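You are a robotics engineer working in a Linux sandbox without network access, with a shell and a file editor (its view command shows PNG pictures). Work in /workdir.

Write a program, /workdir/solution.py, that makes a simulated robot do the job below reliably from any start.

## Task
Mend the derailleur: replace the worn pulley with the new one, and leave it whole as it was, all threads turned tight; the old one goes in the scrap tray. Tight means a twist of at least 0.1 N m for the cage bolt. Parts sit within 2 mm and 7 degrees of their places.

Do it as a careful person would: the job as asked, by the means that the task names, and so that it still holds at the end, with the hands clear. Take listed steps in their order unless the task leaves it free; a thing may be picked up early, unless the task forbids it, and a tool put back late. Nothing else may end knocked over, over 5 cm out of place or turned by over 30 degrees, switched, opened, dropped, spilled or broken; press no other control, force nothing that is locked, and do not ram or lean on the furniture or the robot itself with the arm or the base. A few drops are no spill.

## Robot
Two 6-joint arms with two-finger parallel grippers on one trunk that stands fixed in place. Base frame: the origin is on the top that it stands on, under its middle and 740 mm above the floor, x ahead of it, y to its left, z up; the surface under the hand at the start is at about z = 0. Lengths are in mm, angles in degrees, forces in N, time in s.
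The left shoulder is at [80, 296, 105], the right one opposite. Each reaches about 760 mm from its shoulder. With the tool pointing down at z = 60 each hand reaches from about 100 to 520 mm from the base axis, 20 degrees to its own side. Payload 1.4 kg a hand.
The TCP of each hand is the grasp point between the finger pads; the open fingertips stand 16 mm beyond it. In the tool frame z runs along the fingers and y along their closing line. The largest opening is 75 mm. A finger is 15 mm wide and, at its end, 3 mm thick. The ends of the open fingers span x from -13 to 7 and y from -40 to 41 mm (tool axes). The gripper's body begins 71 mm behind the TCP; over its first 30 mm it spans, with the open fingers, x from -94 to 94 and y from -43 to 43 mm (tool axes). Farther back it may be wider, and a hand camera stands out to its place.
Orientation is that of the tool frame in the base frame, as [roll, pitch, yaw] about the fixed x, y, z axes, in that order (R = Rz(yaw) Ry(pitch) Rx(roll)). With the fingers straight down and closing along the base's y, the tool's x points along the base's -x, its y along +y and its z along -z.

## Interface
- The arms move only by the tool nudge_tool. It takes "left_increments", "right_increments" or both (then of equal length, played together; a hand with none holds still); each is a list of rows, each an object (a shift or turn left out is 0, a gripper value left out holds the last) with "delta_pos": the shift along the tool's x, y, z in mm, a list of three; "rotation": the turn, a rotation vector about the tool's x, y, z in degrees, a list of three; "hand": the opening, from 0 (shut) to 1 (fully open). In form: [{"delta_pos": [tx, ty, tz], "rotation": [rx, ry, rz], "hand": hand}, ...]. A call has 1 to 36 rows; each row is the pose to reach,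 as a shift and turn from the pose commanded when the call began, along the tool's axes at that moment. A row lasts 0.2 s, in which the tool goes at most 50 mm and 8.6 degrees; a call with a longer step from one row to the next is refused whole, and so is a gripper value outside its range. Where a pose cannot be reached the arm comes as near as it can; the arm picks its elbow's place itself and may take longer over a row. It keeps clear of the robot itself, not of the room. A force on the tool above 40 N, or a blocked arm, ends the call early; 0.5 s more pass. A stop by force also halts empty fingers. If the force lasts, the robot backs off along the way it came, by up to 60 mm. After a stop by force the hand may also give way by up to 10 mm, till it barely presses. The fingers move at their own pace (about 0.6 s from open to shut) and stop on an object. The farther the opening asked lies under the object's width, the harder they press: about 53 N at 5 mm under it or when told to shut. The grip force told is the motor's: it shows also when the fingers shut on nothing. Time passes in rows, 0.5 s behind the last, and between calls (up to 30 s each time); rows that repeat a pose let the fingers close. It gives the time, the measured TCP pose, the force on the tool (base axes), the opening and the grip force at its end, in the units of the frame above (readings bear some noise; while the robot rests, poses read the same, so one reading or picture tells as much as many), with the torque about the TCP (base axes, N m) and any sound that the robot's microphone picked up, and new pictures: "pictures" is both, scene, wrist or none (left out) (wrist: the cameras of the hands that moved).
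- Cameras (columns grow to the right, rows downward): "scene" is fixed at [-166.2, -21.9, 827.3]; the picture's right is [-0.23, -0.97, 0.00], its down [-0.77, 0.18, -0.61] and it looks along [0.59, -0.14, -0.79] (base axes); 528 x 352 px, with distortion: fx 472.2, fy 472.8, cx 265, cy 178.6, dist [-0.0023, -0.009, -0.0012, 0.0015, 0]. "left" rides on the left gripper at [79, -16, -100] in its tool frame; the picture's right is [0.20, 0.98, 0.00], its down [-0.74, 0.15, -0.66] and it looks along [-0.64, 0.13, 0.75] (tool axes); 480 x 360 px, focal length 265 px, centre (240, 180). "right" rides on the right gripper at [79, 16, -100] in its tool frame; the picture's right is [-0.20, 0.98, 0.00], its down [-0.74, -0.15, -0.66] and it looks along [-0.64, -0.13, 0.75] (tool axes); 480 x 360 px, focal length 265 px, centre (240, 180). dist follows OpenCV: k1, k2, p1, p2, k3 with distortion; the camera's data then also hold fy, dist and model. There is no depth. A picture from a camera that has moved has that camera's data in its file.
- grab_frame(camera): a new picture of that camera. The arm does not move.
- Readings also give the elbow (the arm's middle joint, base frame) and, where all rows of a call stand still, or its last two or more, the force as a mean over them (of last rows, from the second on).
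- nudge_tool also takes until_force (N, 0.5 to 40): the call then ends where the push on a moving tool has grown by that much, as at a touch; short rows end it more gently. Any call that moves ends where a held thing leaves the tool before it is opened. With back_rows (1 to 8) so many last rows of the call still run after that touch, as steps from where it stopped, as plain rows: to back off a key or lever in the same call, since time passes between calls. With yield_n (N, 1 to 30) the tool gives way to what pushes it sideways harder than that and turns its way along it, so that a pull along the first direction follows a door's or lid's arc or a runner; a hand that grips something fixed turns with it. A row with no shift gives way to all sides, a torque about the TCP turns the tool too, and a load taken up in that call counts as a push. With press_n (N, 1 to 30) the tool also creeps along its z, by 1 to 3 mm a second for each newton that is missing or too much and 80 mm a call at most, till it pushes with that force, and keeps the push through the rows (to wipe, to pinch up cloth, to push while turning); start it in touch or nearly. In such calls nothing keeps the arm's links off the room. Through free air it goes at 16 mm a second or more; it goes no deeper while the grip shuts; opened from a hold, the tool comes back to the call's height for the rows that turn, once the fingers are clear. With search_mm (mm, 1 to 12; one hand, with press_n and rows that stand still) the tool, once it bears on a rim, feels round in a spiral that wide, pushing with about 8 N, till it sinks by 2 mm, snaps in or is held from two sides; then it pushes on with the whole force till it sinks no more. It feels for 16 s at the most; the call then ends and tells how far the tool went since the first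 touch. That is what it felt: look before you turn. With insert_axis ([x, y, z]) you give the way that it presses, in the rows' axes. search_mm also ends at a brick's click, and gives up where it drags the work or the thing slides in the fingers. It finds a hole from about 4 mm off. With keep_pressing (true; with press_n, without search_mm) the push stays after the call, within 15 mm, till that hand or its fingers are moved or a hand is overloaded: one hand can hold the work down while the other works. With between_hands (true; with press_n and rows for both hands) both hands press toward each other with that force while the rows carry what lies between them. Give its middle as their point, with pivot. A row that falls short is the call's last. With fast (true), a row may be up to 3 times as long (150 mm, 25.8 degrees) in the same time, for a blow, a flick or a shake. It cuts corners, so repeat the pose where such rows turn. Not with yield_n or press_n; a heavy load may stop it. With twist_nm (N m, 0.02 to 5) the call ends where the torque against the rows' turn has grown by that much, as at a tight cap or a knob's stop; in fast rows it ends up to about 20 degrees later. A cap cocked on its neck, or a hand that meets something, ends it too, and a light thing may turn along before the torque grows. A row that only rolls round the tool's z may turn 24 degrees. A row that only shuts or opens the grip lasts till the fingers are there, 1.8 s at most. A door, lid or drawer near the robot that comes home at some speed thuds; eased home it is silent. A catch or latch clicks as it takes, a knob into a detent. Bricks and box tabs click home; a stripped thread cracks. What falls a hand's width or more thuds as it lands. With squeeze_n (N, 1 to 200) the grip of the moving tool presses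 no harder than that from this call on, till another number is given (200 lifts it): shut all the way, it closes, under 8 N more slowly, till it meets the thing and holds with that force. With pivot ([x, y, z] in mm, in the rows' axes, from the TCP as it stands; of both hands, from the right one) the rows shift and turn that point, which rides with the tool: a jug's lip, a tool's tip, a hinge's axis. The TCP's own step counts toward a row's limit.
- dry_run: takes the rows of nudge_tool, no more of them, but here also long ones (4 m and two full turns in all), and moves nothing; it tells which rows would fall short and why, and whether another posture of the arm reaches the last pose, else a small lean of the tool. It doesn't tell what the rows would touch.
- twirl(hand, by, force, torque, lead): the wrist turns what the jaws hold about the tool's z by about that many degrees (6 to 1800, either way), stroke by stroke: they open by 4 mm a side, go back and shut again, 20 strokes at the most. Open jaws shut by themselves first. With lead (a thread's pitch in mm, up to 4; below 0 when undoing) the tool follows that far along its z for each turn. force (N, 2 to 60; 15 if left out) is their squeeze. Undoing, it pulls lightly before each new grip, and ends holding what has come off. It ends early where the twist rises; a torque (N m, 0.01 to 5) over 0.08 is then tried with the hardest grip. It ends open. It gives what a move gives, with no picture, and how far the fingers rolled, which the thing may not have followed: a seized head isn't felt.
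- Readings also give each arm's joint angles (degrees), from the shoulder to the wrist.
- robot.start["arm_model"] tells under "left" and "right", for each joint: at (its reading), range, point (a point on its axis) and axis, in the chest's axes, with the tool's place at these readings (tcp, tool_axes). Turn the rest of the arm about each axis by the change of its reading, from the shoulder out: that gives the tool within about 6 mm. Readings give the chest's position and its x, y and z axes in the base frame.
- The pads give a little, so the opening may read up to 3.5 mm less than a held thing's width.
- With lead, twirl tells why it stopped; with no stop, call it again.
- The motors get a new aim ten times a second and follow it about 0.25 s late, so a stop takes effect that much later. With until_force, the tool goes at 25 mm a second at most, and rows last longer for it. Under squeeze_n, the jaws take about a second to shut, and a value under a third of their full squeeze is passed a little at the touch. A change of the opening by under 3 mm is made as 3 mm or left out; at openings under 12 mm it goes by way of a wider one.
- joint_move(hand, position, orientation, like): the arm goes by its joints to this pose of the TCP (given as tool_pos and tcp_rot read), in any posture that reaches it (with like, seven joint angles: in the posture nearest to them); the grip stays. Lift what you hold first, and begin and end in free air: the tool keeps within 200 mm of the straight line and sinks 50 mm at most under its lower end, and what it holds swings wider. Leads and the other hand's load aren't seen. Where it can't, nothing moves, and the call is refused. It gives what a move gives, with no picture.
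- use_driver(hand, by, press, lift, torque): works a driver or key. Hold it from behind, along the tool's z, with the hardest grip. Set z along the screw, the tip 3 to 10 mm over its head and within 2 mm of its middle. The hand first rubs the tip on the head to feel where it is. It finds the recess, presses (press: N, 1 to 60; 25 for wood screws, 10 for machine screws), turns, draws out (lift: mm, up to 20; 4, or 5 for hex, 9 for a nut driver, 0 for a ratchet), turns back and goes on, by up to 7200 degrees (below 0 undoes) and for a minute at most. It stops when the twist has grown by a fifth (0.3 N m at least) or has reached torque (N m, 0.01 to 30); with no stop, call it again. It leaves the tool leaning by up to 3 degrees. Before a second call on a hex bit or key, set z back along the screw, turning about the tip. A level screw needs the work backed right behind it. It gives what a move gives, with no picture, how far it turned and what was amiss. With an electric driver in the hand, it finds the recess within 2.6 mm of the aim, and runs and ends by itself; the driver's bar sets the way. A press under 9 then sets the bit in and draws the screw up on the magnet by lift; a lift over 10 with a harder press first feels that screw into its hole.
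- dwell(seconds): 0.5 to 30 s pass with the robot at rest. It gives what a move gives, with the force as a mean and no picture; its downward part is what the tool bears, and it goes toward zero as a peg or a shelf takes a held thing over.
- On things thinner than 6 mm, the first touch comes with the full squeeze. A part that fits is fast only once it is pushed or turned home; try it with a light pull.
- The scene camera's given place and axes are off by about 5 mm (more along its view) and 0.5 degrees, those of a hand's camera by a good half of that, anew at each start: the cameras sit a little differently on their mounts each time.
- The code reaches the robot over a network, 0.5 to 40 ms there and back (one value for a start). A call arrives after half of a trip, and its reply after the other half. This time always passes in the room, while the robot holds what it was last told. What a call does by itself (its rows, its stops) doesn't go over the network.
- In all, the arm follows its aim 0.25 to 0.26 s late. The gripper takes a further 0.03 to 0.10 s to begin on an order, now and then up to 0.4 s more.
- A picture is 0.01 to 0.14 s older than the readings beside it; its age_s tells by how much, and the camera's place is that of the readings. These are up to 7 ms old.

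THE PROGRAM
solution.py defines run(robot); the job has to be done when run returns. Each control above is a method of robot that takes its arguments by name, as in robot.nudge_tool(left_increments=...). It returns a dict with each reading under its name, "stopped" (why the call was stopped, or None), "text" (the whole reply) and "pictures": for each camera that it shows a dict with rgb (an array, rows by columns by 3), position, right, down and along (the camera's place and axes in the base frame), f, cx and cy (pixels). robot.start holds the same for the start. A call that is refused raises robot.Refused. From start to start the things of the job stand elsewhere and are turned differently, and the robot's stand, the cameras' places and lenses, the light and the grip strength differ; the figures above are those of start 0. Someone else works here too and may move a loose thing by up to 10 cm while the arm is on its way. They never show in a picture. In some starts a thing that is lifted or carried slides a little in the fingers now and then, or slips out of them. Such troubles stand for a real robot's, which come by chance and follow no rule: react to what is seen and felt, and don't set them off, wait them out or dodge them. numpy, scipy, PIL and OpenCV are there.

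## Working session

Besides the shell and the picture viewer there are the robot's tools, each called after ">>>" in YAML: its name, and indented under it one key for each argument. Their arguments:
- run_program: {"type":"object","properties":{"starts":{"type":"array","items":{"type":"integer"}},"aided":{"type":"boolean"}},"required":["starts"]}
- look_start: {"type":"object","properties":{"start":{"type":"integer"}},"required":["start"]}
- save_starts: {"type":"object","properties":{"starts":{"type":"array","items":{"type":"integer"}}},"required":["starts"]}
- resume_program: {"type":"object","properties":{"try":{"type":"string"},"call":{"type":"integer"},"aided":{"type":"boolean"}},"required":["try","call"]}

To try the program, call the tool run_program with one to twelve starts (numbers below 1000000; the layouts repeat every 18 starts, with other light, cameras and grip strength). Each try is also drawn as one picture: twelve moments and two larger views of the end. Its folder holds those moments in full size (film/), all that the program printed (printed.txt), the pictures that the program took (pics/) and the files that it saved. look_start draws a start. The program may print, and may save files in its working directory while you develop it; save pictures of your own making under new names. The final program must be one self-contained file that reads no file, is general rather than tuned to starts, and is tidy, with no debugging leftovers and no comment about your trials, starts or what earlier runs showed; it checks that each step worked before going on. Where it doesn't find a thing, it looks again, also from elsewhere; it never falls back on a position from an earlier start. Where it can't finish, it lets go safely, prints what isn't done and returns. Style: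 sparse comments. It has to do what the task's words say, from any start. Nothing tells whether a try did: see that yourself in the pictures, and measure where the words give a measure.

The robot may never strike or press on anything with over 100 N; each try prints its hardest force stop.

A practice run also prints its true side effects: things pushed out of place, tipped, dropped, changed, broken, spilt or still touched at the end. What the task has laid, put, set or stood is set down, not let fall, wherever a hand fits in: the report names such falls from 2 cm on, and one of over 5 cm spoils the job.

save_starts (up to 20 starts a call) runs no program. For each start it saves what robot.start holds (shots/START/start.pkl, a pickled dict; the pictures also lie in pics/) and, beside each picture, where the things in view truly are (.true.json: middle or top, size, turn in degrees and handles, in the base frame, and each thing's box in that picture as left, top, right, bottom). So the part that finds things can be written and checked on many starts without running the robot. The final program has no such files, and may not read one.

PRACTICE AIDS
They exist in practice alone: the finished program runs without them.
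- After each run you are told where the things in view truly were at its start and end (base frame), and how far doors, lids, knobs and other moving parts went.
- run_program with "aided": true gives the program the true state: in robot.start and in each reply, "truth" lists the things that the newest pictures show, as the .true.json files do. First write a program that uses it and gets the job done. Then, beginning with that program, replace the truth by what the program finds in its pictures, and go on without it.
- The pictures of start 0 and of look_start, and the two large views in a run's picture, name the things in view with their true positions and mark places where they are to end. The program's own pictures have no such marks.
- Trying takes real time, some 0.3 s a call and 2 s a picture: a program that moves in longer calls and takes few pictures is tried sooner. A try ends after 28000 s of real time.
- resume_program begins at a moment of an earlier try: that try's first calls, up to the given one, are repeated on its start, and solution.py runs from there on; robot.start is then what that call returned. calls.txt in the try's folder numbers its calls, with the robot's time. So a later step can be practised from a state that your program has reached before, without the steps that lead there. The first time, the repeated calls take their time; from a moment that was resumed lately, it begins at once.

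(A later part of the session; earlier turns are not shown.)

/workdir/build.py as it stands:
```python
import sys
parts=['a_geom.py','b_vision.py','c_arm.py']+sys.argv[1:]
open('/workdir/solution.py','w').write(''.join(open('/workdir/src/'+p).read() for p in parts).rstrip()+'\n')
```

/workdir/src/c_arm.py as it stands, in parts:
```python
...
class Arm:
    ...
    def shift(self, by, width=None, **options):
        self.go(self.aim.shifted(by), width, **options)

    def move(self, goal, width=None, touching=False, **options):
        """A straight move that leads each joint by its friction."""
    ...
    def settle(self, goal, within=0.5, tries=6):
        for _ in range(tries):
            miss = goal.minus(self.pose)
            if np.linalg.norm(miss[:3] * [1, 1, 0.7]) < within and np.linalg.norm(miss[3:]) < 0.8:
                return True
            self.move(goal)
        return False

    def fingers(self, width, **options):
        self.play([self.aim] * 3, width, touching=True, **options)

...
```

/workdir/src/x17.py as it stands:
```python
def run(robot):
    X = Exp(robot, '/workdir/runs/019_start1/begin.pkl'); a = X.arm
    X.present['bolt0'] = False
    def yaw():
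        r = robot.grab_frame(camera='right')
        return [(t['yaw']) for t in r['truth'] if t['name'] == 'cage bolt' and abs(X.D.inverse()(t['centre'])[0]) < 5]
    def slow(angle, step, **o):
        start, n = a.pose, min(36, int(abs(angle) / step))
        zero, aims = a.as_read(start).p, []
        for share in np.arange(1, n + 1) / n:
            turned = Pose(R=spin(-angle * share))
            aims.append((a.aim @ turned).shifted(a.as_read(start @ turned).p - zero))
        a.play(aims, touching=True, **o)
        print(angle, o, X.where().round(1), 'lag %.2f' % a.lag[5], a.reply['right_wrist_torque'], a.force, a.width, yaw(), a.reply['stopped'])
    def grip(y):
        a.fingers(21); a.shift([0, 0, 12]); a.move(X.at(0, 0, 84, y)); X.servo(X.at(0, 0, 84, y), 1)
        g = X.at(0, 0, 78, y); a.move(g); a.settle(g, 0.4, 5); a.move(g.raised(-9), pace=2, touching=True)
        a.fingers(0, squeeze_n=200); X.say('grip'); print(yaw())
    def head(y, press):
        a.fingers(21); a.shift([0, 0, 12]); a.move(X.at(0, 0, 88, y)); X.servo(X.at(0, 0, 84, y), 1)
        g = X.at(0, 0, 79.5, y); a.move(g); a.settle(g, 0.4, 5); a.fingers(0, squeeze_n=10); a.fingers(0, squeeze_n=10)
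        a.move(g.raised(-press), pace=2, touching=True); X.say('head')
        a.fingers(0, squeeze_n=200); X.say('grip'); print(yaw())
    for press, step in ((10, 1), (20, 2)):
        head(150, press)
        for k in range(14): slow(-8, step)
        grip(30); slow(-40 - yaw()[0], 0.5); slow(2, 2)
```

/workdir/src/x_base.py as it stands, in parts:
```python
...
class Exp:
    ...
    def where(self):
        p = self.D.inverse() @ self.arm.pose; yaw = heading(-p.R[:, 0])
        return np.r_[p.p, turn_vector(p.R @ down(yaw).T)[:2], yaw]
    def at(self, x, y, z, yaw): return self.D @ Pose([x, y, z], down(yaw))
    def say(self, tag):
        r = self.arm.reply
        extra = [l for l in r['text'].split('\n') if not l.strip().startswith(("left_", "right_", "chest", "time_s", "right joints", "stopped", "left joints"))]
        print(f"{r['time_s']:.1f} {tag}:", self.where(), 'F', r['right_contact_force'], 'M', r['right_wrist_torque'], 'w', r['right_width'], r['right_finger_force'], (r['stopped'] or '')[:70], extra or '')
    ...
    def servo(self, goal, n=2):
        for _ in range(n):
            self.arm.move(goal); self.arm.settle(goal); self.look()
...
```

>>> resume_program:
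  try: "runs/019_start1"
  call: 22
  aided: true

```text
start 1: the program ran to its end; ended at 148 s after 135 calls; force stops 0; side effects: mech plate is still touched; mech bolt is still touched; picture: runs/022_start1/film.png
truly, at the start (base frame, mm): guide pulley middle [341.0, -203.0, 67.0], turned -45.0 degrees; new pulley middle [360.0, -281.0, 5.0], turned -11.0 degrees; cage plate middle [366.0, -228.0, 80.0], turned -45.0 degrees; cage bolt middle [341.0, -202.0, 75.0], turned -45.0 degrees; cage bolt middle [392.0, -253.0, 75.0], turned -45.0 degrees; worn pulley middle [392.0, -254.0, 67.0], turned -45.0 degrees; scrap tray top [225.0, -30.0, 4.0], turned -45.0 degrees; derailleur parts board middle [564.0, -419.0, 26.0], turned -66.0 degrees; hex driver middle [629.0, -467.0, 84.0], turned -66.0 degrees; scrap tray middle [225.0, -30.0, 13.0], turned -45.0 degrees; derailleur leaflet middle [567.0, 33.0, 133.0], turned -36.0 degrees
truly, at the end (base frame, mm): guide pulley middle [341.0, -203.0, 67.0], turned -45.0 degrees; new pulley middle [360.0, -281.0, 5.0], turned -11.0 degrees; cage plate middle [366.0, -228.0, 80.0], turned -45.0 degrees; cage bolt middle [341.0, -202.0, 75.0], turned -40.0 degrees; cage bolt middle [392.0, -253.0, 75.0], turned -45.0 degrees; worn pulley middle [392.0, -254.0, 67.0], turned -45.0 degrees; scrap tray top [225.0, -30.0, 4.0], turned -45.0 degrees; scrap tray middle [225.0, -30.0, 13.0], turned -45.0 degrees; derailleur leaflet middle [567.0, 33.0, 133.0], turned -36.0 degrees; derailleur parts board middle [564.0, -419.0, 26.0], turned -66.0 degrees; hex driver middle [629.0, -467.0, 84.0], turned -66.0 degrees
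] w 11.8 51.7  
[-62.0]
22.0 {} [-0.9 -0.7 75.8  0.7  0.2 50.8] lag -1.01 [-0.06, -0.1, -0.08] [-0.2 -1.4  3.1] 11.8 [-41.0] None
2 {} [-0.9 -0.7 75.8  0.6  0.3 53.1] lag -0.73 [-0.02, 0.15, -0.07] [-0.6 -0.3  3.9] 11.8 [-39.0] None
  look 2 : n 108 share 0.91 corr [ 0.11 -0.2   0.12 -0.17 -0.09 -0.08] sd [0.05 0.04 0.09] at [  0.09   0.11  83.65  -0.08  -0.2  150.03]
104.8 head: [  0.07  -0.04  78.63   1.21  -0.52 150.2 ] F [-1.3, 1.4, 11.8] M [-0.02, 0.07, 0.05] w 6.1 33.7  
105.9 grip: [  0.07  -0.04  78.63   1.21  -0.52 150.2 ] F [-1.6, 0.7, 12.2] M [0.04, 0.08, 0.02] w 6.1 32.8  
[-43.0]
-8 {} [ -0.    0.   78.    0.9  -1.4 142.8] lag 0.18 [0.05, 0.05, 0.04] [-2.6 -0.4 10.6] 6.4 [-49.0] None
-8 {} [ -0.1   0.1  78.    1.1  -1.4 135.2] lag 0.56 [0.08, 0.11, 0.13] [-0.9  0.5  9.9] 6.4 [-54.0] None
-8 {} [  0.4   0.   77.7   1.1  -1.7 127.8] lag 1.05 [-0.01, -0.02, 0.11] [-3.7  1.4 11.2] 6.4 [-58.0] None
-8 {} [  0.5   0.1  77.4   0.7  -1.3 119.3] lag 0.75 [0.06, -0.01, 0.13] [-1.3 -1.1 10.3] 7.0 [-58.0] None
-8 {} [  0.5  -0.1  77.2   1.1  -1.4 111.2] lag 0.70 [0.05, 0.0, 0.04] [-1.   0.9  9.7] 7.0 [-59.0] None
-8 {} [  0.6  -0.3  77.1   0.8  -1.6 103.2] lag 0.61 [0.01, -0.02, 0.05] [-2.2  0.3 10.4] 7.0 [-59.0] None
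-8 {} [ 0.8 -0.7 77.2  1.  -1.4 94.7] lag 0.37 [0.09, -0.04, 0.01] [ 0.7  0.5 12.2] 7.0 [-59.0] None
-8 {} [ 0.5 -1.1 77.1  0.7 -1.4 86.4] lag 0.08 [0.0, 0.04, -0.02] [-0.1  0.  10.7] 6.7 [-59.0] None
-8 {} [ 0.4 -1.4 77.1  0.7 -1.4 78.7] lag 0.35 [0.07, -0.06, -0.02] [-1.3  0.4 11.1] 6.4 [-59.0] None
-8 {} [ 0.2 -1.7 77.1  0.9 -0.9 71.2] lag 1.09 [-0.01, -0.01, 0.07] [-0.9 -0.3 10.9] 6.4 [-59.0] None
-8 {} [-0.1 -1.8 77.2  0.9 -1.  63.7] lag 1.43 [0.02, 0.03, 0.09] [ 0.3  0.6 11.5] 6.7 [-61.0] None
-8 {} [-0.2 -1.6 77.2  0.8 -0.9 55.5] lag 1.26 [0.08, -0.14, 0.11] [-0.9 -1.3 10.8] 7.0 [-61.0] None
-8 {} [-0.1 -1.2 77.4  0.6 -0.8 47.1] lag 0.93 [0.04, 0.04, 0.09] [ 0.6 -0.5  9.9] 7.0 [-62.0] None
-8 {} [-0.5 -0.9 77.5  1.  -0.5 38.8] lag 0.84 [0.02, -0.07, 0.0] [-0.7 -0.7 11.4] 7.0 [-62.0] None
  look 3 : n 62 share 0.74 corr [ 0.33  0.27 -0.06 -0.02 -0.16  0.01] sd [0.12 0.09 0.19] at [ 0.12  0.01 83.92  0.06 -0.04 30.01]
139.2 grip: [ 0.3   0.65 76.02  0.52 -0.25 30.11] F [1.2, 0.6, 4.7] M [-0.08, -0.05, -0.01] w 11.8 51.8  
[-61.0]
21.0 {} [-0.3  0.5 76.   1.1 -0.3 50. ] lag -0.68 [-0.02, -0.12, -0.07] [ 0.2 -0.8  5.6] 11.8 [-42.0] None
2 {} [-0.3  0.5 76.1  1.2 -0.3 52.2] lag -0.49 [-0.05, 0.17, -0.05] [ 1.1 -0.9  5.3] 11.8 [-40.0] None
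```

```bash
cd /workdir; grep -v look runs/022_start1/printed.txt | cut -c1-170
```

```text
35.7 head: [  0.89  -0.28  79.25   0.43  -0.25 149.68] F [0.5, 1.0, 6.5] M [-0.04, 0.06, -0.01] w 6.1 41.6  
36.8 grip: [  0.76  -0.16  79.36   0.37  -0.34 149.78] F [0.2, 0.4, 7.5] M [0.04, 0.06, 0.0] w 6.1 41.4  
[-45.0]
-8 {} [  1.1  -0.5  79.1   0.4  -0.8 142.6] lag 0.27 [-0.03, -0.03, 0.05] [-1.8  0.3  5.3] 6.1 [-50.0] None
-8 {} [  1.   -0.6  78.9   0.3  -0.9 135.6] lag 1.19 [-0.1, 0.06, 0.08] [-1.3  1.5  7.1] 6.1 [-56.0] None
-8 {} [  1.2  -0.6  79.    0.2  -0.8 127.7] lag 1.30 [0.07, -0.02, 0.14] [-1.  -0.1  5.4] 6.4 [-61.0] None
-8 {} [  1.1  -0.5  79.    0.1  -0.8 119.5] lag 1.07 [-0.08, 0.07, 0.1] [-0.6  0.3  6.3] 6.7 [-63.0] None
-8 {} [  0.9  -0.5  78.8   0.1  -0.6 111.4] lag 1.06 [0.04, 0.01, 0.11] [-0.2  0.4  6.7] 7.0 [-64.0] None
-8 {} [  0.6  -0.5  78.7   0.2  -0.8 103.1] lag 0.68 [-0.06, 0.18, 0.13] [ 1.7 -0.1  5.9] 7.0 [-64.0] None
-8 {} [ 0.9 -0.7 78.5  0.1 -0.5 94.7] lag 0.51 [-0.03, 0.05, 0.02] [-0.3  0.8  5.8] 7.0 [-64.0] None
-8 {} [ 0.9 -0.7 78.4  0.1 -0.5 86.4] lag 0.30 [0.17, -0.09, -0.04] [-0.8 -1.7  4.4] 6.7 [-64.0] None
-8 {} [ 0.8 -0.6 78.2  0.2 -0.5 78.1] lag 0.03 [0.02, 0.08, -0.07] [1.  0.6 6.7] 6.4 [-64.0] None
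-8 {} [ 0.8 -0.5 78.2  0.1 -0.6 71.1] lag 0.82 [-0.02, 0.08, 0.02] [0.8 1.1 4.6] 6.1 [-64.0] None
-8 {} [ 0.8 -0.8 78.   0.1 -0.5 63.6] lag 1.34 [0.03, -0.08, 0.16] [-0.9 -1.2  4.5] 6.4 [-65.0] None
-8 {} [ 0.6 -0.8 78.2  0.2 -0.5 55.6] lag 1.35 [0.04, 0.09, 0.13] [ 0.  -1.1  6.3] 6.7 [-66.0] None
-8 {} [ 0.8 -0.8 78.2  0.2 -0.2 47.2] lag 1.19 [0.01, 0.14, 0.09] [2.1 0.4 7.2] 7.0 [-66.0] None
-8 {} [ 0.5 -0.9 77.9  0.3 -0.3 39.1] lag 1.05 [-0.02, 0.0, 0.12] [-0.6 -0.2  5.5] 7.0 [-67.0] None
78.1 grip: [-0.88 -0.42 75.97  0.4   0.13 29.96] F [0.8, 0.1, 5.2] M [-0.01, 0.14, -0.04] w 11.8 51.7  
[-62.0]
22.0 {} [-0.9 -0.7 75.8  0.7  0.2 50.8] lag -1.01 [-0.06, -0.1, -0.08] [-0.2 -1.4  3.1] 11.8 [-41.0] None
2 {} [-0.9 -0.7 75.8  0.6  0.3 53.1] lag -0.73 [-0.02, 0.15, -0.07] [-0.6 -0.3  3.9] 11.8 [-39.0] None
104.8 head: [  0.07  -0.04  78.63   1.21  -0.52 150.2 ] F [-1.3, 1.4, 11.8] M [-0.02, 0.07, 0.05] w 6.1 33.7  
105.9 grip: [  0.07  -0.04  78.63   1.21  -0.52 150.2 ] F [-1.6, 0.7, 12.2] M [0.04, 0.08, 0.02] w 6.1 32.8  
[-43.0]
-8 {} [ -0.    0.   78.    0.9  -1.4 142.8] lag 0.18 [0.05, 0.05, 0.04] [-2.6 -0.4 10.6] 6.4 [-49.0] None
-8 {} [ -0.1   0.1  78.    1.1  -1.4 135.2] lag 0.56 [0.08, 0.11, 0.13] [-0.9  0.5  9.9] 6.4 [-54.0] None
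-8 {} [  0.4   0.   77.7   1.1  -1.7 127.8] lag 1.05 [-0.01, -0.02, 0.11] [-3.7  1.4 11.2] 6.4 [-58.0] None
-8 {} [  0.5   0.1  77.4   0.7  -1.3 119.3] lag 0.75 [0.06, -0.01, 0.13] [-1.3 -1.1 10.3] 7.0 [-58.0] None
-8 {} [  0.5  -0.1  77.2   1.1  -1.4 111.2] lag 0.70 [0.05, 0.0, 0.04] [-1.   0.9  9.7] 7.0 [-59.0] None
-8 {} [  0.6  -0.3  77.1   0.8  -1.6 103.2] lag 0.61 [0.01, -0.02, 0.05] [-2.2  0.3 10.4] 7.0 [-59.0] None
-8 {} [ 0.8 -0.7 77.2  1.  -1.4 94.7] lag 0.37 [0.09, -0.04, 0.01] [ 0.7  0.5 12.2] 7.0 [-59.0] None
-8 {} [ 0.5 -1.1 77.1  0.7 -1.4 86.4] lag 0.08 [0.0, 0.04, -0.02] [-0.1  0.  10.7] 6.7 [-59.0] None
-8 {} [ 0.4 -1.4 77.1  0.7 -1.4 78.7] lag 0.35 [0.07, -0.06, -0.02] [-1.3  0.4 11.1] 6.4 [-59.0] None
-8 {} [ 0.2 -1.7 77.1  0.9 -0.9 71.2] lag 1.09 [-0.01, -0.01, 0.07] [-0.9 -0.3 10.9] 6.4 [-59.0] None
-8 {} [-0.1 -1.8 77.2  0.9 -1.  63.7] lag 1.43 [0.02, 0.03, 0.09] [ 0.3  0.6 11.5] 6.7 [-61.0] None
-8 {} [-0.2 -1.6 77.2  0.8 -0.9 55.5] lag 1.26 [0.08, -0.14, 0.11] [-0.9 -1.3 10.8] 7.0 [-61.0] None
-8 {} [-0.1 -1.2 77.4  0.6 -0.8 47.1] lag 0.93 [0.04, 0.04, 0.09] [ 0.6 -0.5  9.9] 7.0 [-62.0] None
-8 {} [-0.5 -0.9 77.5  1.  -0.5 38.8] lag 0.84 [0.02, -0.07, 0.0] [-0.7 -0.7 11.4] 7.0 [-62.0] None
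139.2 grip: [ 0.3   0.65 76.02  0.52 -0.25 30.11] F [1.2, 0.6, 4.7] M [-0.08, -0.05, -0.01] w 11.8 51.8  
[-61.0]
21.0 {} [-0.3  0.5 76.   1.1 -0.3 50. ] lag -0.68 [-0.02, -0.12, -0.07] [ 0.2 -0.8  5.6] 11.8 [-42.0] None
2 {} [-0.3  0.5 76.1  1.2 -0.3 52.2] lag -0.49 [-0.05, 0.17, -0.05] [ 1.1 -0.9  5.3] 11.8 [-40.0] None
```

```bash
cd /workdir; python3 - <<'EOF'
s=open('src/x16.py').read()
i=s.index("    grip(30)")
s=s[:i]+'''    grip(150)
    last = -45
    for k in range(45):
        slow(-7.2, 0.2)
        extra = [l for l in a.reply['text'].split('\\n') if not l.strip().startswith(("left_", "right_", "chest", "time_s", "right joints", "stopped", "left joints"))]
        if extra: print(extra)
        if a.width < 11 or X.where()[5] < -30 or np.linalg.norm(X.where()[:2]) > 2.5: grip(150)
'''
open('src/x17.py','w').write(s)
EOF
python3 build.py x_base.py x17.py
```

```text
(no output)
```

>>> resume_program:
  try: "runs/019_start1"
  call: 22
  aided: true

```text
start 1: the program ran to its end; ended at 612 s after 393 calls; force stops 0; side effects: mech plate is still touched; mech bolt is still touched; picture: runs/023_start1/film.png
truly, at the start (base frame, mm): guide pulley middle [341.0, -203.0, 67.0], turned -45.0 degrees; new pulley middle [360.0, -281.0, 5.0], turned -11.0 degrees; cage plate middle [366.0, -228.0, 80.0], turned -45.0 degrees; cage bolt middle [341.0, -202.0, 75.0], turned -45.0 degrees; cage bolt middle [392.0, -253.0, 75.0], turned -45.0 degrees; worn pulley middle [392.0, -254.0, 67.0], turned -45.0 degrees; scrap tray top [225.0, -30.0, 4.0], turned -45.0 degrees; derailleur parts board middle [564.0, -419.0, 26.0], turned -66.0 degrees; hex driver middle [629.0, -467.0, 84.0], turned -66.0 degrees; scrap tray middle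 [225.0, -30.0, 13.0], turned -45.0 degrees; derailleur leaflet middle [567.0, 33.0, 133.0], turned -36.0 degrees
truly, at the end (base frame, mm): guide pulley middle [341.0, -203.0, 67.0], turned -45.0 degrees; new pulley middle [360.0, -281.0, 5.0], turned -11.0 degrees; cage plate middle [366.0, -228.0, 80.0], turned -45.0 degrees; cage bolt middle [341.0, -202.0, 74.0], turned -165.0 degrees; cage bolt middle [392.0, -253.0, 75.0], turned -45.0 degrees; worn pulley middle [392.0, -254.0, 67.0], turned -45.0 degrees; scrap tray top [225.0, -30.0, 4.0], turned -45.0 degrees; scrap tray middle [225.0, -30.0, 13.0], turned -45.0 degrees; derailleur leaflet middle [567.0, 33.0, 133.0], turned -36.0 degrees; derailleur parts board middle [564.0, -419.0, 26.0], turned -66.0 degrees; hex driver middle [629.0, -467.0, 84.0], turned -66.0 degrees
2 149.75] F [-0.4, -1.3, 2.9] M [0.06, 0.07, 0.03] w 12.2 52.0  
[-165.0]
-7.2 {} [  3.7  -2.6  77.7  -0.2  -1.5 143. ] lag 0.33 [0.13, 0.07, 0.15] [-0.6 -1.1  4.7] 6.4 [-162.0] None
  look 14 : n 107 share 0.91 corr [ 0.18 -0.24  0.12  0.02 -0.   -0.12] sd [0.05 0.05 0.09] at [  0.01   0.01  84.35   0.24   0.24 150.11]
500.8 grip: [  2.34  -1.07  75.78  -0.08  -0.86 149.81] F [-0.5, 0.5, 6.4] M [0.2, 0.11, -0.04] w 12.2 51.8  
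[-162.0]
-7.2 {} [  2.9  -1.8  76.    0.   -1.3 142.9] lag 0.09 [0.14, 0.04, 0.01] [-0.3 -0.8  4.5] 11.8 [-157.0] None
  look 15 : n 108 share 0.92 corr [ 0.09 -0.6  -0.08 -0.06  0.04 -0.17] sd [0.05 0.04 0.09] at [  0.16  -0.04  84.08   0.09  -0.09 150.24]
520.5 grip: [  1.87  -0.99  75.82   0.23  -1.   150.04] F [-0.3, -1.2, 4.7] M [0.16, 0.1, -0.08] w 11.8 52.4  
[-155.0]
-7.2 {} [  2.3  -1.6  75.9   0.1  -1.3 143.5] lag 0.46 [0.1, 0.01, 0.07] [-0.9 -0.7  4.1] 11.8 [-153.0] None
  look 16 : n 102 share 0.89 corr [-0.13  0.82 -0.1  -0.    0.03  0.19] sd [0.05 0.05 0.09] at [ -1.04   0.83  84.04   0.34   0.28 150.38]
538.5 grip: [  1.5   -0.55  75.56   0.24  -0.26 149.88] F [0.4, 0.4, 4.4] M [0.13, 0.07, -0.06] w 11.8 51.9  
[-152.0]
-7.2 {} [  2.8  -2.   75.9   0.2  -0.7 143.3] lag 0.52 [-0.11, 0.02, 0.14] [0.6 0.4 4. ] 11.8 [-153.0] None
  look 17 : n 110 share 0.91 corr [ 0.03 -0.41 -0.08 -0.02  0.02 -0.07] sd [0.05 0.04 0.09] at [  1.19  -0.32  83.85   0.04  -0.03 149.64]
558.0 grip: [  1.07  -0.6   75.56   0.08  -0.53 150.04] F [1.0, 0.0, 5.6] M [0.17, 0.1, -0.04] w 11.8 52.2  
[-152.0]
-7.2 {} [  1.9  -1.5  75.8  -0.2  -1.1 143.5] lag 0.62 [0.18, 0.06, 0.07] [-0.6 -0.8  5.6] 11.8 [-153.0] None
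-7.2 {} [  1.7  -1.7  75.7  -0.2  -1.1 136.3] lag 0.64 [0.15, 0.05, 0.14] [-0.6 -0.9  5.5] 11.8 [-158.0] None
-7.2 {} [  3.9  -4.4  75.8  -0.4  -1.5 129.2] lag 0.99 [-0.1, 0.07, 0.1] [ 0.3 -0.5  4.6] 11.8 [-165.0] None
  look 18 : n 106 share 0.91 corr [ 0.07  0.23 -0.23  0.04 -0.04  0.01] sd [0.05 0.04 0.09] at [  0.01   0.13  83.68  -0.17  -0.09 150.01]
591.9 grip: [  2.24  -1.11  75.61  -0.01  -0.78 149.81] F [-0.2, -0.6, 4.3] M [-0.11, -0.03, 0.0] w 12.2 51.9  
[-165.0]
-7.2 {} [  5.7  -4.3  76.8  -0.7  -2.  142.8] lag 0.04 [0.19, 0.09, -0.02] [ 0.3 -3.5  4.7] 5.8 [-165.0] None
  look 19 : n 109 share 0.92 corr [ 0.28 -0.3   0.23  0.04 -0.01  0.01] sd [0.05 0.05 0.09] at [  0.11  -0.07  84.11   0.07   0.13 150.21]
611.6 grip: [  1.53  -0.42  76.15   0.34  -0.75 150.21] F [0.2, -0.4, 0.1] M [-0.16, -0.04, 0.0] w 12.2 52.0  
[-165.0]
```

```bash
cd /workdir; grep -v look runs/023_start1/printed.txt | cut -c1-170
```

```text
28.7 grip: [  1.74  -1.14  76.04   0.13  -0.56 149.8 ] F [0.6, 0.4, 4.9] M [-0.07, 0.0, 0.01] w 12.2 51.6  
[-45.0]
-7.2 {} [  2.5  -2.1  75.9   0.1  -1.1 143.4] lag 0.38 [-0.09, 0.05, -0.04] [-0.8  1.   2.7] 11.8 [-35.0] None
51.0 grip: [  1.1   -0.69  75.94   0.26  -0.26 149.81] F [0.1, -1.1, 4.5] M [0.1, 0.07, -0.02] w 11.8 51.7  
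[-31.0]
-7.2 {} [  1.5  -1.1  75.9   0.2  -0.7 142.9] lag 0.19 [-0.19, 0.04, 0.03] [1.7 2.  5.6] 11.8 [-35.0] None
-7.2 {} [  1.4  -1.3  75.8   0.2  -0.7 136. ] lag 0.45 [-0.15, 0.03, 0.06] [-0.2  1.3  5. ] 11.8 [-42.0] None
-7.2 {} [  1.6  -1.6  75.8   0.   -0.6 129. ] lag 0.74 [-0.09, 0.04, 0.07] [-0.2  1.2  6.2] 11.8 [-49.0] None
-7.2 {} [  1.2  -1.8  75.9   0.   -0.7 122.1] lag 0.91 [-0.1, 0.05, 0.08] [0.1 0.7 6. ] 11.8 [-55.0] None
-7.2 {} [  1.2  -2.2  75.9  -0.1  -0.7 115.1] lag 1.06 [0.18, -0.02, 0.08] [ 0.2 -0.4  6.6] 11.8 [-62.0] None
-7.2 {} [  0.2  -2.1  76.   -0.3  -0.4 107.5] lag 0.70 [-0.03, 0.05, 0.08] [ 0.6 -0.4  3.8] 11.8 [-69.0] None
-7.2 {} [  0.9  -2.9  76.   -0.3  -0.5 100.5] lag 0.94 [0.08, -0.01, 0.1] [0.3 0.9 6.1] 11.8 [-76.0] None
121.8 grip: [  2.53  -1.27  76.02  -0.13  -0.81 149.98] F [-0.4, -0.2, 3.0] M [-0.16, 0.01, 0.02] w 12.2 51.8  
[-76.0]
-7.2 {} [  3.1  -2.3  75.8   0.1  -1.2 142.8] lag 0.02 [0.11, 0.05, -0.08] [0.4 0.4 4.2] 11.8 [-68.0] None
141.1 grip: [  0.59  -0.3   75.85   0.24  -0.32 149.87] F [0.8, 0.2, 5.4] M [0.07, 0.06, -0.05] w 11.8 52.3  
[-62.0]
-7.2 {} [  1.1  -0.8  75.9   0.3  -0.6 144. ] lag 1.06 [0.1, 0.04, 0.08] [-0.5  0.7  5.9] 11.8 [-64.0] None
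-7.2 {} [  1.2  -1.2  75.7   0.1  -0.7 136.6] lag 0.85 [-0.16, 0.04, 0.06] [-0.4  0.9  5.7] 11.8 [-70.0] None
-7.2 {} [  1.5  -1.8  75.9   0.1  -0.6 129.5] lag 1.05 [0.17, 0.02, 0.09] [-1.2  0.4  6.4] 11.8 [-77.0] None
-7.2 {} [  1.2  -2.   75.9   0.1  -0.7 122.2] lag 0.85 [0.12, 0.06, 0.12] [-1.1 -0.5  5.5] 11.8 [-85.0] None
-7.2 {} [  1.2  -2.4  76.    0.1  -0.5 115.3] lag 1.27 [-0.15, 0.08, 0.08] [-0.5  0.2  5.8] 11.8 [-91.0] None
195.0 grip: [  1.15  -0.55  75.97   0.44  -0.27 150.09] F [-0.2, -0.6, 4.5] M [0.1, 0.04, -0.03] w 11.8 51.8  
[-91.0]
-7.2 {} [  1.9  -1.3  75.8   0.4  -0.8 143.7] lag 0.96 [0.12, 0.04, 0.12] [-0.1 -0.5  5.1] 11.8 [-93.0] None
-7.2 {} [  1.9  -1.6  75.7   0.   -1.1 136.8] lag 1.01 [0.03, 0.03, 0.11] [-0.5  0.4  5.1] 11.8 [-99.0] None
-7.2 {} [  2.   -1.9  75.7  -0.1  -1.  129.5] lag 0.96 [-0.05, 0.01, 0.12] [-0.4  1.6  5.8] 11.8 [-106.0] None
233.2 grip: [  2.19  -1.24  75.82  -0.07  -0.83 149.93] F [-0.3, 0.4, 7.9] M [0.3, 0.11, 0.05] w 12.2 52.5  
[-106.0]
-7.2 {} [  1.7  -1.7  75.8   0.1  -1.2 142.5] lag -0.49 [0.2, 0.12, -0.1] [-0.1 -1.9  4.9] 11.8 [-101.0] None
-7.2 {} [  2.9  -2.8  75.8  -0.3  -1.  136.3] lag 0.73 [0.11, 0.04, 0.07] [ 0.8 -0.5  5.1] 11.8 [-100.0] None
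257.7 grip: [  2.95  -1.54  75.88  -0.21  -1.43 149.84] F [-1.2, 0.4, 5.2] M [-0.07, 0.05, -0.06] w 11.8 51.6  
[-100.0]
-7.2 {} [  4.7  -3.7  75.4  -0.3  -2.2 143.2] lag 0.03 [0.09, 0.07, 0.07] [-0.1 -1.1  5.2] 11.8 [-96.0] None
278.6 grip: [  1.33  -0.41  75.51   0.07  -0.25 149.54] F [-0.2, 1.6, 4.2] M [-0.15, -0.01, -0.09] w 11.8 51.6  
[-93.0]
-7.2 {} [  1.7  -1.   75.5   0.4  -0.5 143.5] lag 0.70 [-0.16, 0.02, 0.07] [-2.6  0.4  4.6] 11.8 [-93.0] None
-7.2 {} [  1.8  -1.3  75.5  -0.1  -0.6 136.5] lag 0.81 [-0.12, 0.01, 0.07] [-1.1  0.9  4.3] 11.8 [-100.0] None
-7.2 {} [  1.8  -1.5  75.5  -0.2  -0.5 129.4] lag 0.94 [-0.1, 0.04, 0.13] [-0.8  0.9  4.8] 11.8 [-106.0] None
-7.2 {} [  1.6  -1.7  75.5  -0.2  -0.6 122.2] lag 0.85 [-0.13, 0.07, 0.1] [-1.   0.2  4.9] 11.8 [-114.0] None
-7.2 {} [  1.5  -1.7  75.5  -0.2  -0.5 115.4] lag 1.24 [-0.02, 0.06, 0.11] [-0.7  1.3  6.9] 11.8 [-121.0] None
-7.2 {} [  1.4  -1.9  75.6  -0.2  -0.4 107.9] lag 1.04 [-0.07, 0.09, 0.11] [0.9 1.2 5.6] 11.8 [-128.0] None
-7.2 {} [  1.1  -2.2  75.8  -0.2  -0.6 101. ] lag 1.17 [0.11, 0.03, 0.07] [-0.5  1.3  6. ] 11.8 [-135.0] None
-7.2 {} [ 0.7 -1.8 75.6 -0.1 -0.3 93.6] lag 1.06 [0.08, -0.04, 0.14] [-1.  -0.4  4. ] 11.8 [-141.0] None
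-7.2 {} [ 0.4 -2.1 75.6 -0.2 -0.2 86.3] lag 0.98 [-0.06, 0.1, 0.13] [-0.6 -0.6  4.4] 11.8 [-148.0] None
-7.2 {} [ 0.1 -3.2 75.7 -0.4 -0.2 79.1] lag 1.00 [-0.08, 0.14, 0.12] [0.7 1.5 5.9] 12.2 [-156.0] None
368.1 grip: [  1.21  -0.43  75.95   0.27  -0.69 149.76] F [1.3, -0.3, 2.7] M [0.11, 0.09, -0.06] w 11.8 52.0  
[-154.0]
-7.2 {} [  2.3  -1.5  75.8  -0.1  -1.1 143.6] lag 0.72 [0.06, 0.05, 0.09] [ 0.3 -0.1  4.6] 11.8 [-153.0] None
390.9 grip: [  1.99  -1.06  76.05   0.4   -0.87 149.95] F [-0.7, -0.1, 3.8] M [0.11, 0.1, -0.05] w 11.8 51.9  
[-152.0]
-7.2 {} [  2.9  -1.9  76.    0.2  -1.2 143.6] lag 0.84 [-0.1, 0.05, 0.11] [-0.2 -0.3  5.2] 11.8 [-153.0] None
408.6 grip: [  1.14  -0.17  75.93   0.29  -0.72 149.72] F [-0.8, -0.5, 4.8] M [-0.1, 0.05, -0.03] w 11.8 52.1  
[-152.0]
-7.2 {} [  1.6  -0.6  75.9   0.   -1.2 143.7] lag 0.69 [0.0, 0.04, 0.1] [0.  0.7 4.7] 11.8 [-153.0] None
-7.2 {} [  1.5  -0.9  75.9  -0.   -1.3 136.5] lag 0.64 [0.16, 0.05, 0.1] [0.7 0.4 5.8] 11.8 [-158.0] None
-7.2 {} [  2.6  -1.8  76.   -0.2  -1.1 129.4] lag 1.08 [-0.19, 0.07, 0.12] [1.6 1.1 6. ] 12.2 [-165.0] None
444.0 grip: [  3.78  -2.18  75.94  -0.09  -1.09 150.09] F [-0.1, -1.2, 3.9] M [-0.22, -0.01, 0.02] w 12.2 52.0  
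[-165.0]
-7.2 {} [  6.3  -4.2  77.7  -0.5  -1.8 143.7] lag 1.13 [-0.04, -0.03, 0.06] [-0.7 -1.1  5.3] 5.8 [-165.0] None
465.7 grip: [  2.28  -1.55  75.96  -0.01  -0.81 150.04] F [-0.3, 0.3, 4.0] M [-0.17, 0.0, 0.02] w 12.2 51.7  
[-165.0]
-7.2 {} [  4.8  -3.9  77.6  -0.3  -1.9 144. ] lag 1.01 [0.07, 0.01, 0.1] [-0.2 -0.9  5.5] 6.1 [-165.0] None
485.0 grip: [  1.65  -0.67  75.87   0.06  -0.72 149.75] F [-0.4, -1.3, 2.9] M [0.06, 0.07, 0.03] w 12.2 52.0  
[-165.0]
-7.2 {} [  3.7  -2.6  77.7  -0.2  -1.5 143. ] lag 0.33 [0.13, 0.07, 0.15] [-0.6 -1.1  4.7] 6.4 [-162.0] None
500.8 grip: [  2.34  -1.07  75.78  -0.08  -0.86 149.81] F [-0.5, 0.5, 6.4] M [0.2, 0.11, -0.04] w 12.2 51.8  
[-162.0]
-7.2 {} [  2.9  -1.8  76.    0.   -1.3 142.9] lag 0.09 [0.14, 0.04, 0.01] [-0.3 -0.8  4.5] 11.8 [-157.0] None
520.5 grip: [  1.87  -0.99  75.82   0.23  -1.   150.04] F [-0.3, -1.2, 4.7] M [0.16, 0.1, -0.08] w 11.8 52.4  
[-155.0]
-7.2 {} [  2.3  -1.6  75.9   0.1  -1.3 143.5] lag 0.46 [0.1, 0.01, 0.07] [-0.9 -0.7  4.1] 11.8 [-153.0] None
538.5 grip: [  1.5   -0.55  75.56   0.24  -0.26 149.88] F [0.4, 0.4, 4.4] M [0.13, 0.07, -0.06] w 11.8 51.9  
[-152.0]
-7.2 {} [  2.8  -2.   75.9   0.2  -0.7 143.3] lag 0.52 [-0.11, 0.02, 0.14] [0.6 0.4 4. ] 11.8 [-153.0] None
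558.0 grip: [  1.07  -0.6   75.56   0.08  -0.53 150.04] F [1.0, 0.0, 5.6] M [0.17, 0.1, -0.04] w 11.8 52.2  
[-152.0]
-7.2 {} [  1.9  -1.5  75.8  -0.2  -1.1 143.5] lag 0.62 [0.18, 0.06, 0.07] [-0.6 -0.8  5.6] 11.8 [-153.0] None
-7.2 {} [  1.7  -1.7  75.7  -0.2  -1.1 136.3] lag 0.64 [0.15, 0.05, 0.14] [-0.6 -0.9  5.5] 11.8 [-158.0] None
-7.2 {} [  3.9  -4.4  75.8  -0.4  -1.5 129.2] lag 0.99 [-0.1, 0.07, 0.1] [ 0.3 -0.5  4.6] 11.8 [-165.0] None
591.9 grip: [  2.24  -1.11  75.61  -0.01  -0.78 149.81] F [-0.2, -0.6, 4.3] M [-0.11, -0.03, 0.0] w 12.2 51.9  
[-165.0]
-7.2 {} [  5.7  -4.3  76.8  -0.7  -2.  142.8] lag 0.04 [0.19, 0.09, -0.02] [ 0.3 -3.5  4.7] 5.8 [-165.0] None
611.6 grip: [  1.53  -0.42  76.15   0.34  -0.75 150.21] F [0.2, -0.4, 0.1] M [-0.16, -0.04, 0.0] w 12.2 52.0  
[-165.0]
```

```bash
cd /workdir; python3 - <<'EOF'
s=open('src/x16.py').read()
i=s.index("    grip(30)")
s=s[:i]+'''    def head(y):
        a.fingers(16); a.shift([0, 0, 8]); a.move(X.at(0, 0, 86, y)); X.servo(X.at(0, 0, 84, y), 1)
        g = X.at(0, 0, 78.2, y); a.move(g); a.settle(g, 0.4, 5)
        a.fingers(0, squeeze_n=200); X.say('grip'); print(yaw())
    head(150)
    for k in range(6): slow(-4, 1)
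    for k in range(70):
        slow(-7.2, 0.2)
        extra = [l for l in a.reply['text'].split('\\n') if not l.strip().startswith(("left_", "right_", "chest", "time_s", "right joints", "stopped", "left joints"))]
        if extra: print(extra)
        if k % 10 == 9:
            for j in range(4): slow(-3, 1)
        if a.width > 6.8 or a.width < 5 or X.where()[5] < -30 or k % 10 == 9: head(120 + (yaw()[0] + 45 + 30) % 60)
'''
open('src/x17.py','w').write(s)
EOF
python3 build.py x_base.py x17.py
```

```text
(no output)
```

>>> resume_program:
  try: "runs/019_start1"
  call: 22
  aided: true

```text
start 1: the program ran to its end; ended at 851 s after 554 calls; force stops 0; side effects: mech bolt is still touched; picture: runs/024_start1/film.png
truly, at the start (base frame, mm): guide pulley middle [341.0, -203.0, 67.0], turned -45.0 degrees; new pulley middle [360.0, -281.0, 5.0], turned -11.0 degrees; cage plate middle [366.0, -228.0, 80.0], turned -45.0 degrees; cage bolt middle [341.0, -202.0, 75.0], turned -45.0 degrees; cage bolt middle [392.0, -253.0, 75.0], turned -45.0 degrees; worn pulley middle [392.0, -254.0, 67.0], turned -45.0 degrees; scrap tray top [225.0, -30.0, 4.0], turned -45.0 degrees; derailleur parts board middle [564.0, -419.0, 26.0], turned -66.0 degrees; hex driver middle [629.0, -467.0, 84.0], turned -66.0 degrees; scrap tray middle [225.0, -30.0, 13.0], turned -45.0 degrees; derailleur leaflet middle [567.0, 33.0, 133.0], turned -36.0 degrees
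truly, at the end (base frame, mm): guide pulley middle [341.0, -203.0, 67.0], turned -45.0 degrees; new pulley middle [360.0, -281.0, 5.0], turned -11.0 degrees; cage plate middle [366.0, -228.0, 80.0], turned -45.0 degrees; cage bolt middle [341.0, -202.0, 75.0], turned -110.0 degrees; cage bolt middle [392.0, -253.0, 75.0], turned -45.0 degrees; worn pulley middle [392.0, -254.0, 67.0], turned -45.0 degrees; scrap tray top [225.0, -30.0, 4.0], turned -45.0 degrees; scrap tray middle [225.0, -30.0, 13.0], turned -45.0 degrees; derailleur leaflet middle [567.0, 33.0, 133.0], turned -36.0 degrees; derailleur parts board middle [564.0, -419.0, 26.0], turned -66.0 degrees; hex driver middle [629.0, -467.0, 84.0], turned -66.0 degrees
.01  0.14] sd [0.05 0.04 0.09] at [  0.09   0.42  84.14   0.21  -0.14 146.97]
740.1 grip: [ -0.41   0.32  78.13   0.18   0.   147.17] F [-0.2, -0.5, -0.1] M [-0.03, -0.03, -0.02] w 6.1 52.4  
[-108.0]
-7.2 {} [  0.    0.2  78.2  -0.1  -0.2 141.7] lag 1.80 [0.06, 0.07, 0.21] [-0.1 -0.9  0.5] 6.1 [-108.0] None
-7.2 {} [  0.2   0.2  78.2  -0.1  -0.3 134.2] lag 1.48 [0.09, 0.04, 0.16] [-0.3  0.7  0.1] 6.4 [-109.0] None
-7.2 {} [  0.   -0.1  78.4  -0.1  -0.2 126.7] lag 1.26 [-0.03, 0.09, 0.16] [ 0.7  0.6 -0.4] 6.7 [-109.0] None
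-7.2 {} [  0.1  -0.3  78.3  -0.   -0.2 119.4] lag 1.19 [0.0, 0.0, 0.09] [-0.7  0.   0.2] 7.0 [-109.0] None
  look 18 : n 108 share 0.89 corr [-0.29  0.46 -0.02  0.07  0.01  0.03] sd [0.06 0.04 0.09] at [ -0.31  -0.08  84.41   0.24  -0.08 145.97]
777.8 grip: [ -0.09  -0.26  78.49  -0.06   0.02 145.87] F [-0.9, -0.1, 0.2] M [-0.01, -0.01, 0.01] w 6.1 52.3  
[-109.0]
-7.2 {} [  0.   -0.2  78.4  -0.2  -0.1 140.4] lag 1.38 [0.03, 0.06, 0.17] [-0.5 -0.2  1.7] 6.1 [-109.0] None
-7.2 {} [  0.1  -0.2  78.4  -0.3  -0.3 133.5] lag 1.54 [-0.18, -0.01, 0.17] [-0.4  0.8 -1.1] 6.7 [-109.0] None
-7.2 {} [  0.2  -0.1  78.   -0.2  -0.3 126.1] lag 1.33 [0.03, -0.01, 0.14] [-0.7  0.  -0.8] 6.7 [-110.0] None
-7.2 {} [  0.1  -0.4  78.   -0.5   0.1 118.4] lag 1.09 [-0.09, 0.05, 0.07] [-1.6  0.1  0.2] 7.0 [-110.0] None
  look 19 : n 109 share 0.87 corr [-0.1   0.77  0.37 -0.   -0.1   0.23] sd [0.06 0.04 0.09] at [ -0.62   0.65  84.47  -0.08   0.31 145.17]
818.9 grip: [  0.52  -0.34  78.59  -0.02  -0.11 145.07] F [-1.9, -0.1, 0.3] M [-0.08, -0.05, 0.03] w 6.1 52.2  
[-110.0]
-7.2 {} [  0.6  -0.5  78.7  -0.3  -0.4 139.4] lag 1.25 [0.2, 0.05, 0.19] [-0.9 -1.5  0.1] 6.1 [-110.0] None
-7.2 {} [  0.7  -0.7  78.6  -0.2  -0.1 132.4] lag 1.63 [0.0, -0.02, 0.15] [-0.2 -0.5  0.1] 6.4 [-110.0] None
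-3 {} [  0.8  -0.7  78.8  -0.2  -0.3 129.3] lag 1.46 [0.09, 0.07, 0.23] [ 1.3 -0.2 -0.5] 6.7 [-110.0] None
-3 {} [  0.4  -0.7  78.7  -0.4  -0.3 126. ] lag 1.08 [-0.02, -0.04, 0.14] [-1.5 -0.5 -0.6] 6.7 [-110.0] None
-3 {} [  0.1  -0.4  78.7  -0.4  -0.2 122.9] lag 0.98 [0.07, -0.07, 0.15] [-0.4 -0.2  0.4] 6.7 [-110.0] None
-3 {} [  0.7  -0.7  78.7  -0.2  -0.4 120.4] lag 1.49 [-0.08, 0.1, 0.11] [0.8 0.8 0.7] 7.0 [-110.0] None
  look 20 : n 105 share 0.86 corr [-0.17  0.54  0.06  0.1  -0.05  0.1 ] sd [0.06 0.04 0.09] at [ -0.68   0.24  83.52  -0.13   0.11 145.16]
850.9 grip: [  0.01  -0.06  78.24   0.35  -0.25 145.16] F [1.6, -0.1, 0.1] M [-0.01, 0.07, -0.02] w 6.1 52.2  
[-110.0]
```

```bash
cd /workdir; grep -v look runs/024_start1/printed.txt | sed -E 's/\{\} \[ *[-0-9. ]+ ([-0-9.]+) *\]/\1/; s/\[-?[0-9.]+, -?[0-9.]+, (-?[0-9.]+)\] \[[^]]*\]/M \1/; s/ None//' | cut -c1-130 | paste - - 
```

```text
31.4 grip: [ -0.29   0.    78.19  -0.05  -0.06 150.17] F [-1.0, -1.5, 0.6] M [0.06, -0.01, 0.0] w 6.1 51.9  	[-45.0]
-4 146.7 lag 0.69 M 0.08 6.1 [-47.0]	-4 143.1 lag 1.01 M 0.04 6.1 [-51.0]
-4 138.9 lag 0.78 M 0.11 6.1 [-54.0]	-4 135.4 lag 1.29 M 0.08 6.1 [-57.0]
-4 131.3 lag 1.20 M 0.09 6.1 [-60.0]	-4 127.8 lag 1.47 M 0.1 6.1 [-63.0]
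-7.2 120.7 lag 1.62 M 0.13 6.4 [-68.0]	-7.2 113.3 lag 1.50 M 0.2 6.4 [-71.0]
-7.2 106.2 lag 1.47 M 0.12 6.7 [-73.0]	-7.2 98.7 lag 1.35 M 0.11 6.7 [-74.0]
-7.2 90.9 lag 0.77 M 0.11 7.0 [-75.0]	92.5 grip: [ -0.21   0.22  78.13   0.36  -0.19 120.22] F [0.8, -0.9, 0.6] M [-0.04, 0.0, -0.01] w 6.1 51.9  
[-75.0]	-7.2 115. lag 1.71 M 0.17 6.1 [-75.0]
-7.2 107.8 lag 1.52 M 0.16 6.4 [-78.0]	-7.2 100.5 lag 1.43 M 0.2 6.7 [-79.0]
-7.2 93.4 lag 1.71 M 0.12 6.7 [-80.0]	-7.2 85.6 lag 1.12 M 0.04 7.0 [-81.0]
-3 82.5 lag 0.97 M 0.08 7.0 [-81.0]	-3 79.5 lag 0.99 M 0.08 7.0 [-81.0]
-3 76.2 lag 0.75 M 0.1 7.0 [-81.0]	-3 73.1 lag 0.75 M 0.0 6.7 [-81.0]
151.5 grip: [ -0.04   0.08  78.56   0.22  -0.12 174.13] F [0.0, -0.4, 0.4] M [0.09, 0.08, 0.01] w 6.1 51.4  	[-81.0]
-7.2 168.4 lag 1.61 M 0.13 6.4 [-82.0]	-7.2 161.2 lag 1.38 M 0.19 6.4 [-83.0]
-7.2 153.9 lag 1.37 M 0.14 6.7 [-84.0]	-7.2 146.7 lag 1.21 M 0.14 7.0 [-85.0]
191.5 grip: [ -0.6    0.16  78.88   0.03  -0.02 170.15] F [0.4, 0.2, 2.0] M [-0.11, 0.0, -0.02] w 6.1 52.1  	[-85.0]
-7.2 164.2 lag 1.31 M 0.14 6.4 [-85.0]	-7.2 157.4 lag 1.68 M 0.18 6.4 [-87.0]
-7.2 150.1 lag 1.38 M 0.11 6.7 [-88.0]	-7.2 142.5 lag 1.06 M 0.12 7.0 [-88.0]
236.7 grip: [  0.38  -0.2   78.63  -0.07  -0.08 167.11] F [-0.4, -1.4, 1.3] M [0.11, 0.09, -0.02] w 6.1 52.0  	[-88.0]
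-7.2 161.4 lag 1.36 M 0.16 6.1 [-89.0]	-7.2 154.4 lag 1.67 M 0.19 6.4 [-90.0]
-3 151.3 lag 1.33 M 0.2 6.7 [-90.0]	-3 148.4 lag 1.54 M 0.13 6.7 [-90.0]
-3 145.2 lag 1.12 M 0.19 6.7 [-90.0]	-3 142. lag 1.11 M 0.11 7.0 [-90.0]
269.4 grip: [  0.39   0.09  78.63   0.12  -0.13 164.9 ] F [1.2, 0.3, 0.6] M [0.01, 0.11, 0.01] w 6.1 52.5  	[-90.0]
-7.2 159.5 lag 1.66 M 0.17 6.1 [-91.0]	-7.2 152.4 lag 1.66 M 0.17 6.4 [-92.0]
-7.2 145. lag 1.42 M 0.12 6.7 [-92.0]	-7.2 137.3 lag 0.88 M 0.13 7.0 [-93.0]
311.8 grip: [  0.13  -0.13  78.35   0.07  -0.13 162.01] F [0.2, -0.9, 1.4] M [0.12, 0.07, 0.02] w 6.1 52.7  	[-93.0]
-7.2 156.3 lag 1.36 M 0.16 6.4 [-93.0]	-7.2 149.4 lag 1.64 M 0.15 6.4 [-94.0]
-7.2 141.8 lag 1.24 M 0.15 6.7 [-95.0]	-7.2 134.9 lag 1.40 M 0.12 7.0 [-95.0]
353.3 grip: [ -0.07  -0.18  78.56  -0.1    0.08 159.94] F [-0.5, 0.9, 0.2] M [-0.17, 0.0, -0.02] w 6.1 51.6  	[-95.0]
-7.2 154. lag 1.36 M 0.17 6.4 [-95.0]	-7.2 147.2 lag 1.44 M 0.13 6.4 [-96.0]
-3 144.3 lag 1.57 M 0.17 6.7 [-96.0]	-3 141.1 lag 1.21 M 0.13 6.7 [-96.0]
-3 138.1 lag 1.32 M 0.18 6.7 [-96.0]	-3 134.7 lag 0.83 M 0.12 7.0 [-96.0]
386.2 grip: [  0.3   -0.11  78.84   0.05  -0.12 159.04] F [0.1, -0.2, 0.1] M [0.01, -0.01, -0.04] w 6.1 52.0  	[-96.0]
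-7.2 153.1 lag 1.53 M 0.16 6.1 [-97.0]	-7.2 146. lag 1.39 M 0.14 6.4 [-97.0]
-7.2 138.8 lag 1.38 M 0.14 6.7 [-98.0]	-7.2 131.3 lag 1.16 M 0.07 7.0 [-98.0]
427.9 grip: [ -0.69  -0.04  78.23  -0.02   0.32 156.95] F [-0.5, -0.5, 0.1] M [0.04, -0.05, -0.03] w 6.1 52.4  	[-98.0]
-7.2 151.1 lag 1.21 M 0.15 6.4 [-98.0]	-7.2 144.3 lag 1.63 M 0.14 6.7 [-99.0]
-7.2 137. lag 1.35 M 0.11 6.7 [-100.0]	-7.2 129.8 lag 1.24 M 0.12 7.0 [-100.0]
470.9 grip: [  0.38  -0.18  78.41  -0.14  -0.02 154.74] F [1.2, -0.2, 0.7] M [-0.01, 0.06, 0.02] w 6.1 51.9  	[-100.0]
-7.2 149.2 lag 1.60 M 0.18 6.1 [-100.0]	-7.2 141.6 lag 1.16 M 0.11 6.4 [-101.0]
-3 139.1 lag 1.59 M 0.17 6.7 [-101.0]	-3 135.8 lag 1.25 M 0.14 6.7 [-101.0]
-3 132.8 lag 1.22 M 0.16 6.7 [-101.0]	-3 129.8 lag 1.24 M 0.09 7.0 [-101.0]
500.8 grip: [  0.11  -0.1   78.46   0.08  -0.01 154.08] F [-0.8, -1.7, -0.7] M [0.07, 0.05, -0.03] w 6.1 51.9  	[-101.0]
-7.2 148.3 lag 1.36 M 0.19 6.1 [-101.0]	-7.2 141. lag 1.17 M 0.14 6.4 [-102.0]
-7.2 133.9 lag 1.32 M 0.14 6.7 [-102.0]	-7.2 126.3 lag 0.92 M 0.09 7.0 [-102.0]
546.0 grip: [  0.29  -0.12  78.39   0.05   0.26 152.92] F [0.9, -0.5, 0.1] M [-0.02, -0.02, -0.01] w 6.1 51.7  	[-102.0]
-7.2 147.4 lag 1.29 M 0.18 6.1 [-103.0]	-7.2 140.3 lag 1.41 M 0.19 6.4 [-103.0]
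-7.2 133. lag 1.40 M 0.11 6.7 [-104.0]	-7.2 125.7 lag 1.30 M 0.12 7.0 [-104.0]
590.8 grip: [  0.15   0.13  78.26  -0.07   0.04 150.94] F [0.2, 0.5, 2.0] M [-0.05, 0.07, 0.01] w 6.1 51.9  	[-104.0]
-7.2 145.3 lag 1.57 M 0.16 6.1 [-104.0]	-7.2 138.2 lag 1.48 M 0.21 6.4 [-105.0]
-3 135. lag 1.43 M 0.16 6.7 [-105.0]	-3 131.9 lag 1.34 M 0.18 6.7 [-105.0]
-3 128.7 lag 1.01 M 0.12 6.7 [-105.0]	-3 125.9 lag 1.39 M 0.11 7.0 [-105.0]
621.4 grip: [ -0.13   0.27  78.49  -0.17   0.3  150.  ] F [-1.2, 0.6, -0.9] M [0.02, -0.02, -0.01] w 6.1 52.2  	[-105.0]
-7.2 144.2 lag 1.32 M 0.17 6.1 [-105.0]	-7.2 137.1 lag 1.42 M 0.18 6.4 [-106.0]
-7.2 129.5 lag 1.04 M 0.13 6.7 [-106.0]	-7.2 122.2 lag 0.87 M 0.08 7.0 [-106.0]
666.9 grip: [  0.23  -0.1   78.36  -0.26  -0.01 149.04] F [-0.3, 0.3, -0.5] M [-0.01, -0.05, -0.02] w 6.1 51.8  	[-106.0]
-7.2 143.5 lag 1.55 M 0.16 6.1 [-106.0]	-7.2 136.3 lag 1.43 M 0.19 6.4 [-107.0]
-7.2 129.2 lag 1.34 M 0.14 6.7 [-107.0]	-7.2 121.4 lag 0.88 M 0.12 7.0 [-107.0]
707.6 grip: [ -0.04  -0.14  78.59  -0.07   0.09 148.04] F [-0.5, -0.8, 0.6] M [0.0, 0.05, -0.05] w 6.1 51.8  	[-107.0]
-7.2 142.7 lag 1.68 M 0.18 6.1 [-107.0]	-7.2 135.4 lag 1.51 M 0.19 6.4 [-108.0]
-3 132.4 lag 1.41 M 0.18 6.7 [-108.0]	-3 129.4 lag 1.53 M 0.23 6.7 [-108.0]
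-3 126.1 lag 1.18 M 0.12 6.7 [-108.0]	-3 123.3 lag 1.49 M 0.12 7.0 [-108.0]
740.1 grip: [ -0.41   0.32  78.13   0.18   0.   147.17] F [-0.2, -0.5, -0.1] M [-0.03, -0.03, -0.02] w 6.1 52.4  	[-108.0]
-7.2 141.7 lag 1.80 M 0.21 6.1 [-108.0]	-7.2 134.2 lag 1.48 M 0.16 6.4 [-109.0]
-7.2 126.7 lag 1.26 M 0.16 6.7 [-109.0]	-7.2 119.4 lag 1.19 M 0.09 7.0 [-109.0]
777.8 grip: [ -0.09  -0.26  78.49  -0.06   0.02 145.87] F [-0.9, -0.1, 0.2] M [-0.01, -0.01, 0.01] w 6.1 52.3  	[-109.0]
-7.2 140.4 lag 1.38 M 0.17 6.1 [-109.0]	-7.2 133.5 lag 1.54 M 0.17 6.7 [-109.0]
-7.2 126.1 lag 1.33 M 0.14 6.7 [-110.0]	-7.2 118.4 lag 1.09 M 0.07 7.0 [-110.0]
818.9 grip: [  0.52  -0.34  78.59  -0.02  -0.11 145.07] F [-1.9, -0.1, 0.3] M [-0.08, -0.05, 0.03] w 6.1 52.2  	[-110.0]
-7.2 139.4 lag 1.25 M 0.19 6.1 [-110.0]	-7.2 132.4 lag 1.63 M 0.15 6.4 [-110.0]
-3 129.3 lag 1.46 M 0.23 6.7 [-110.0]	-3 126. lag 1.08 M 0.14 6.7 [-110.0]
-3 122.9 lag 0.98 M 0.15 6.7 [-110.0]	-3 120.4 lag 1.49 M 0.11 7.0 [-110.0]
850.9 grip: [  0.01  -0.06  78.24   0.35  -0.25 145.16] F [1.6, -0.1, 0.1] M [-0.01, 0.07, -0.02] w 6.1 52.2  	[-110.0]
```

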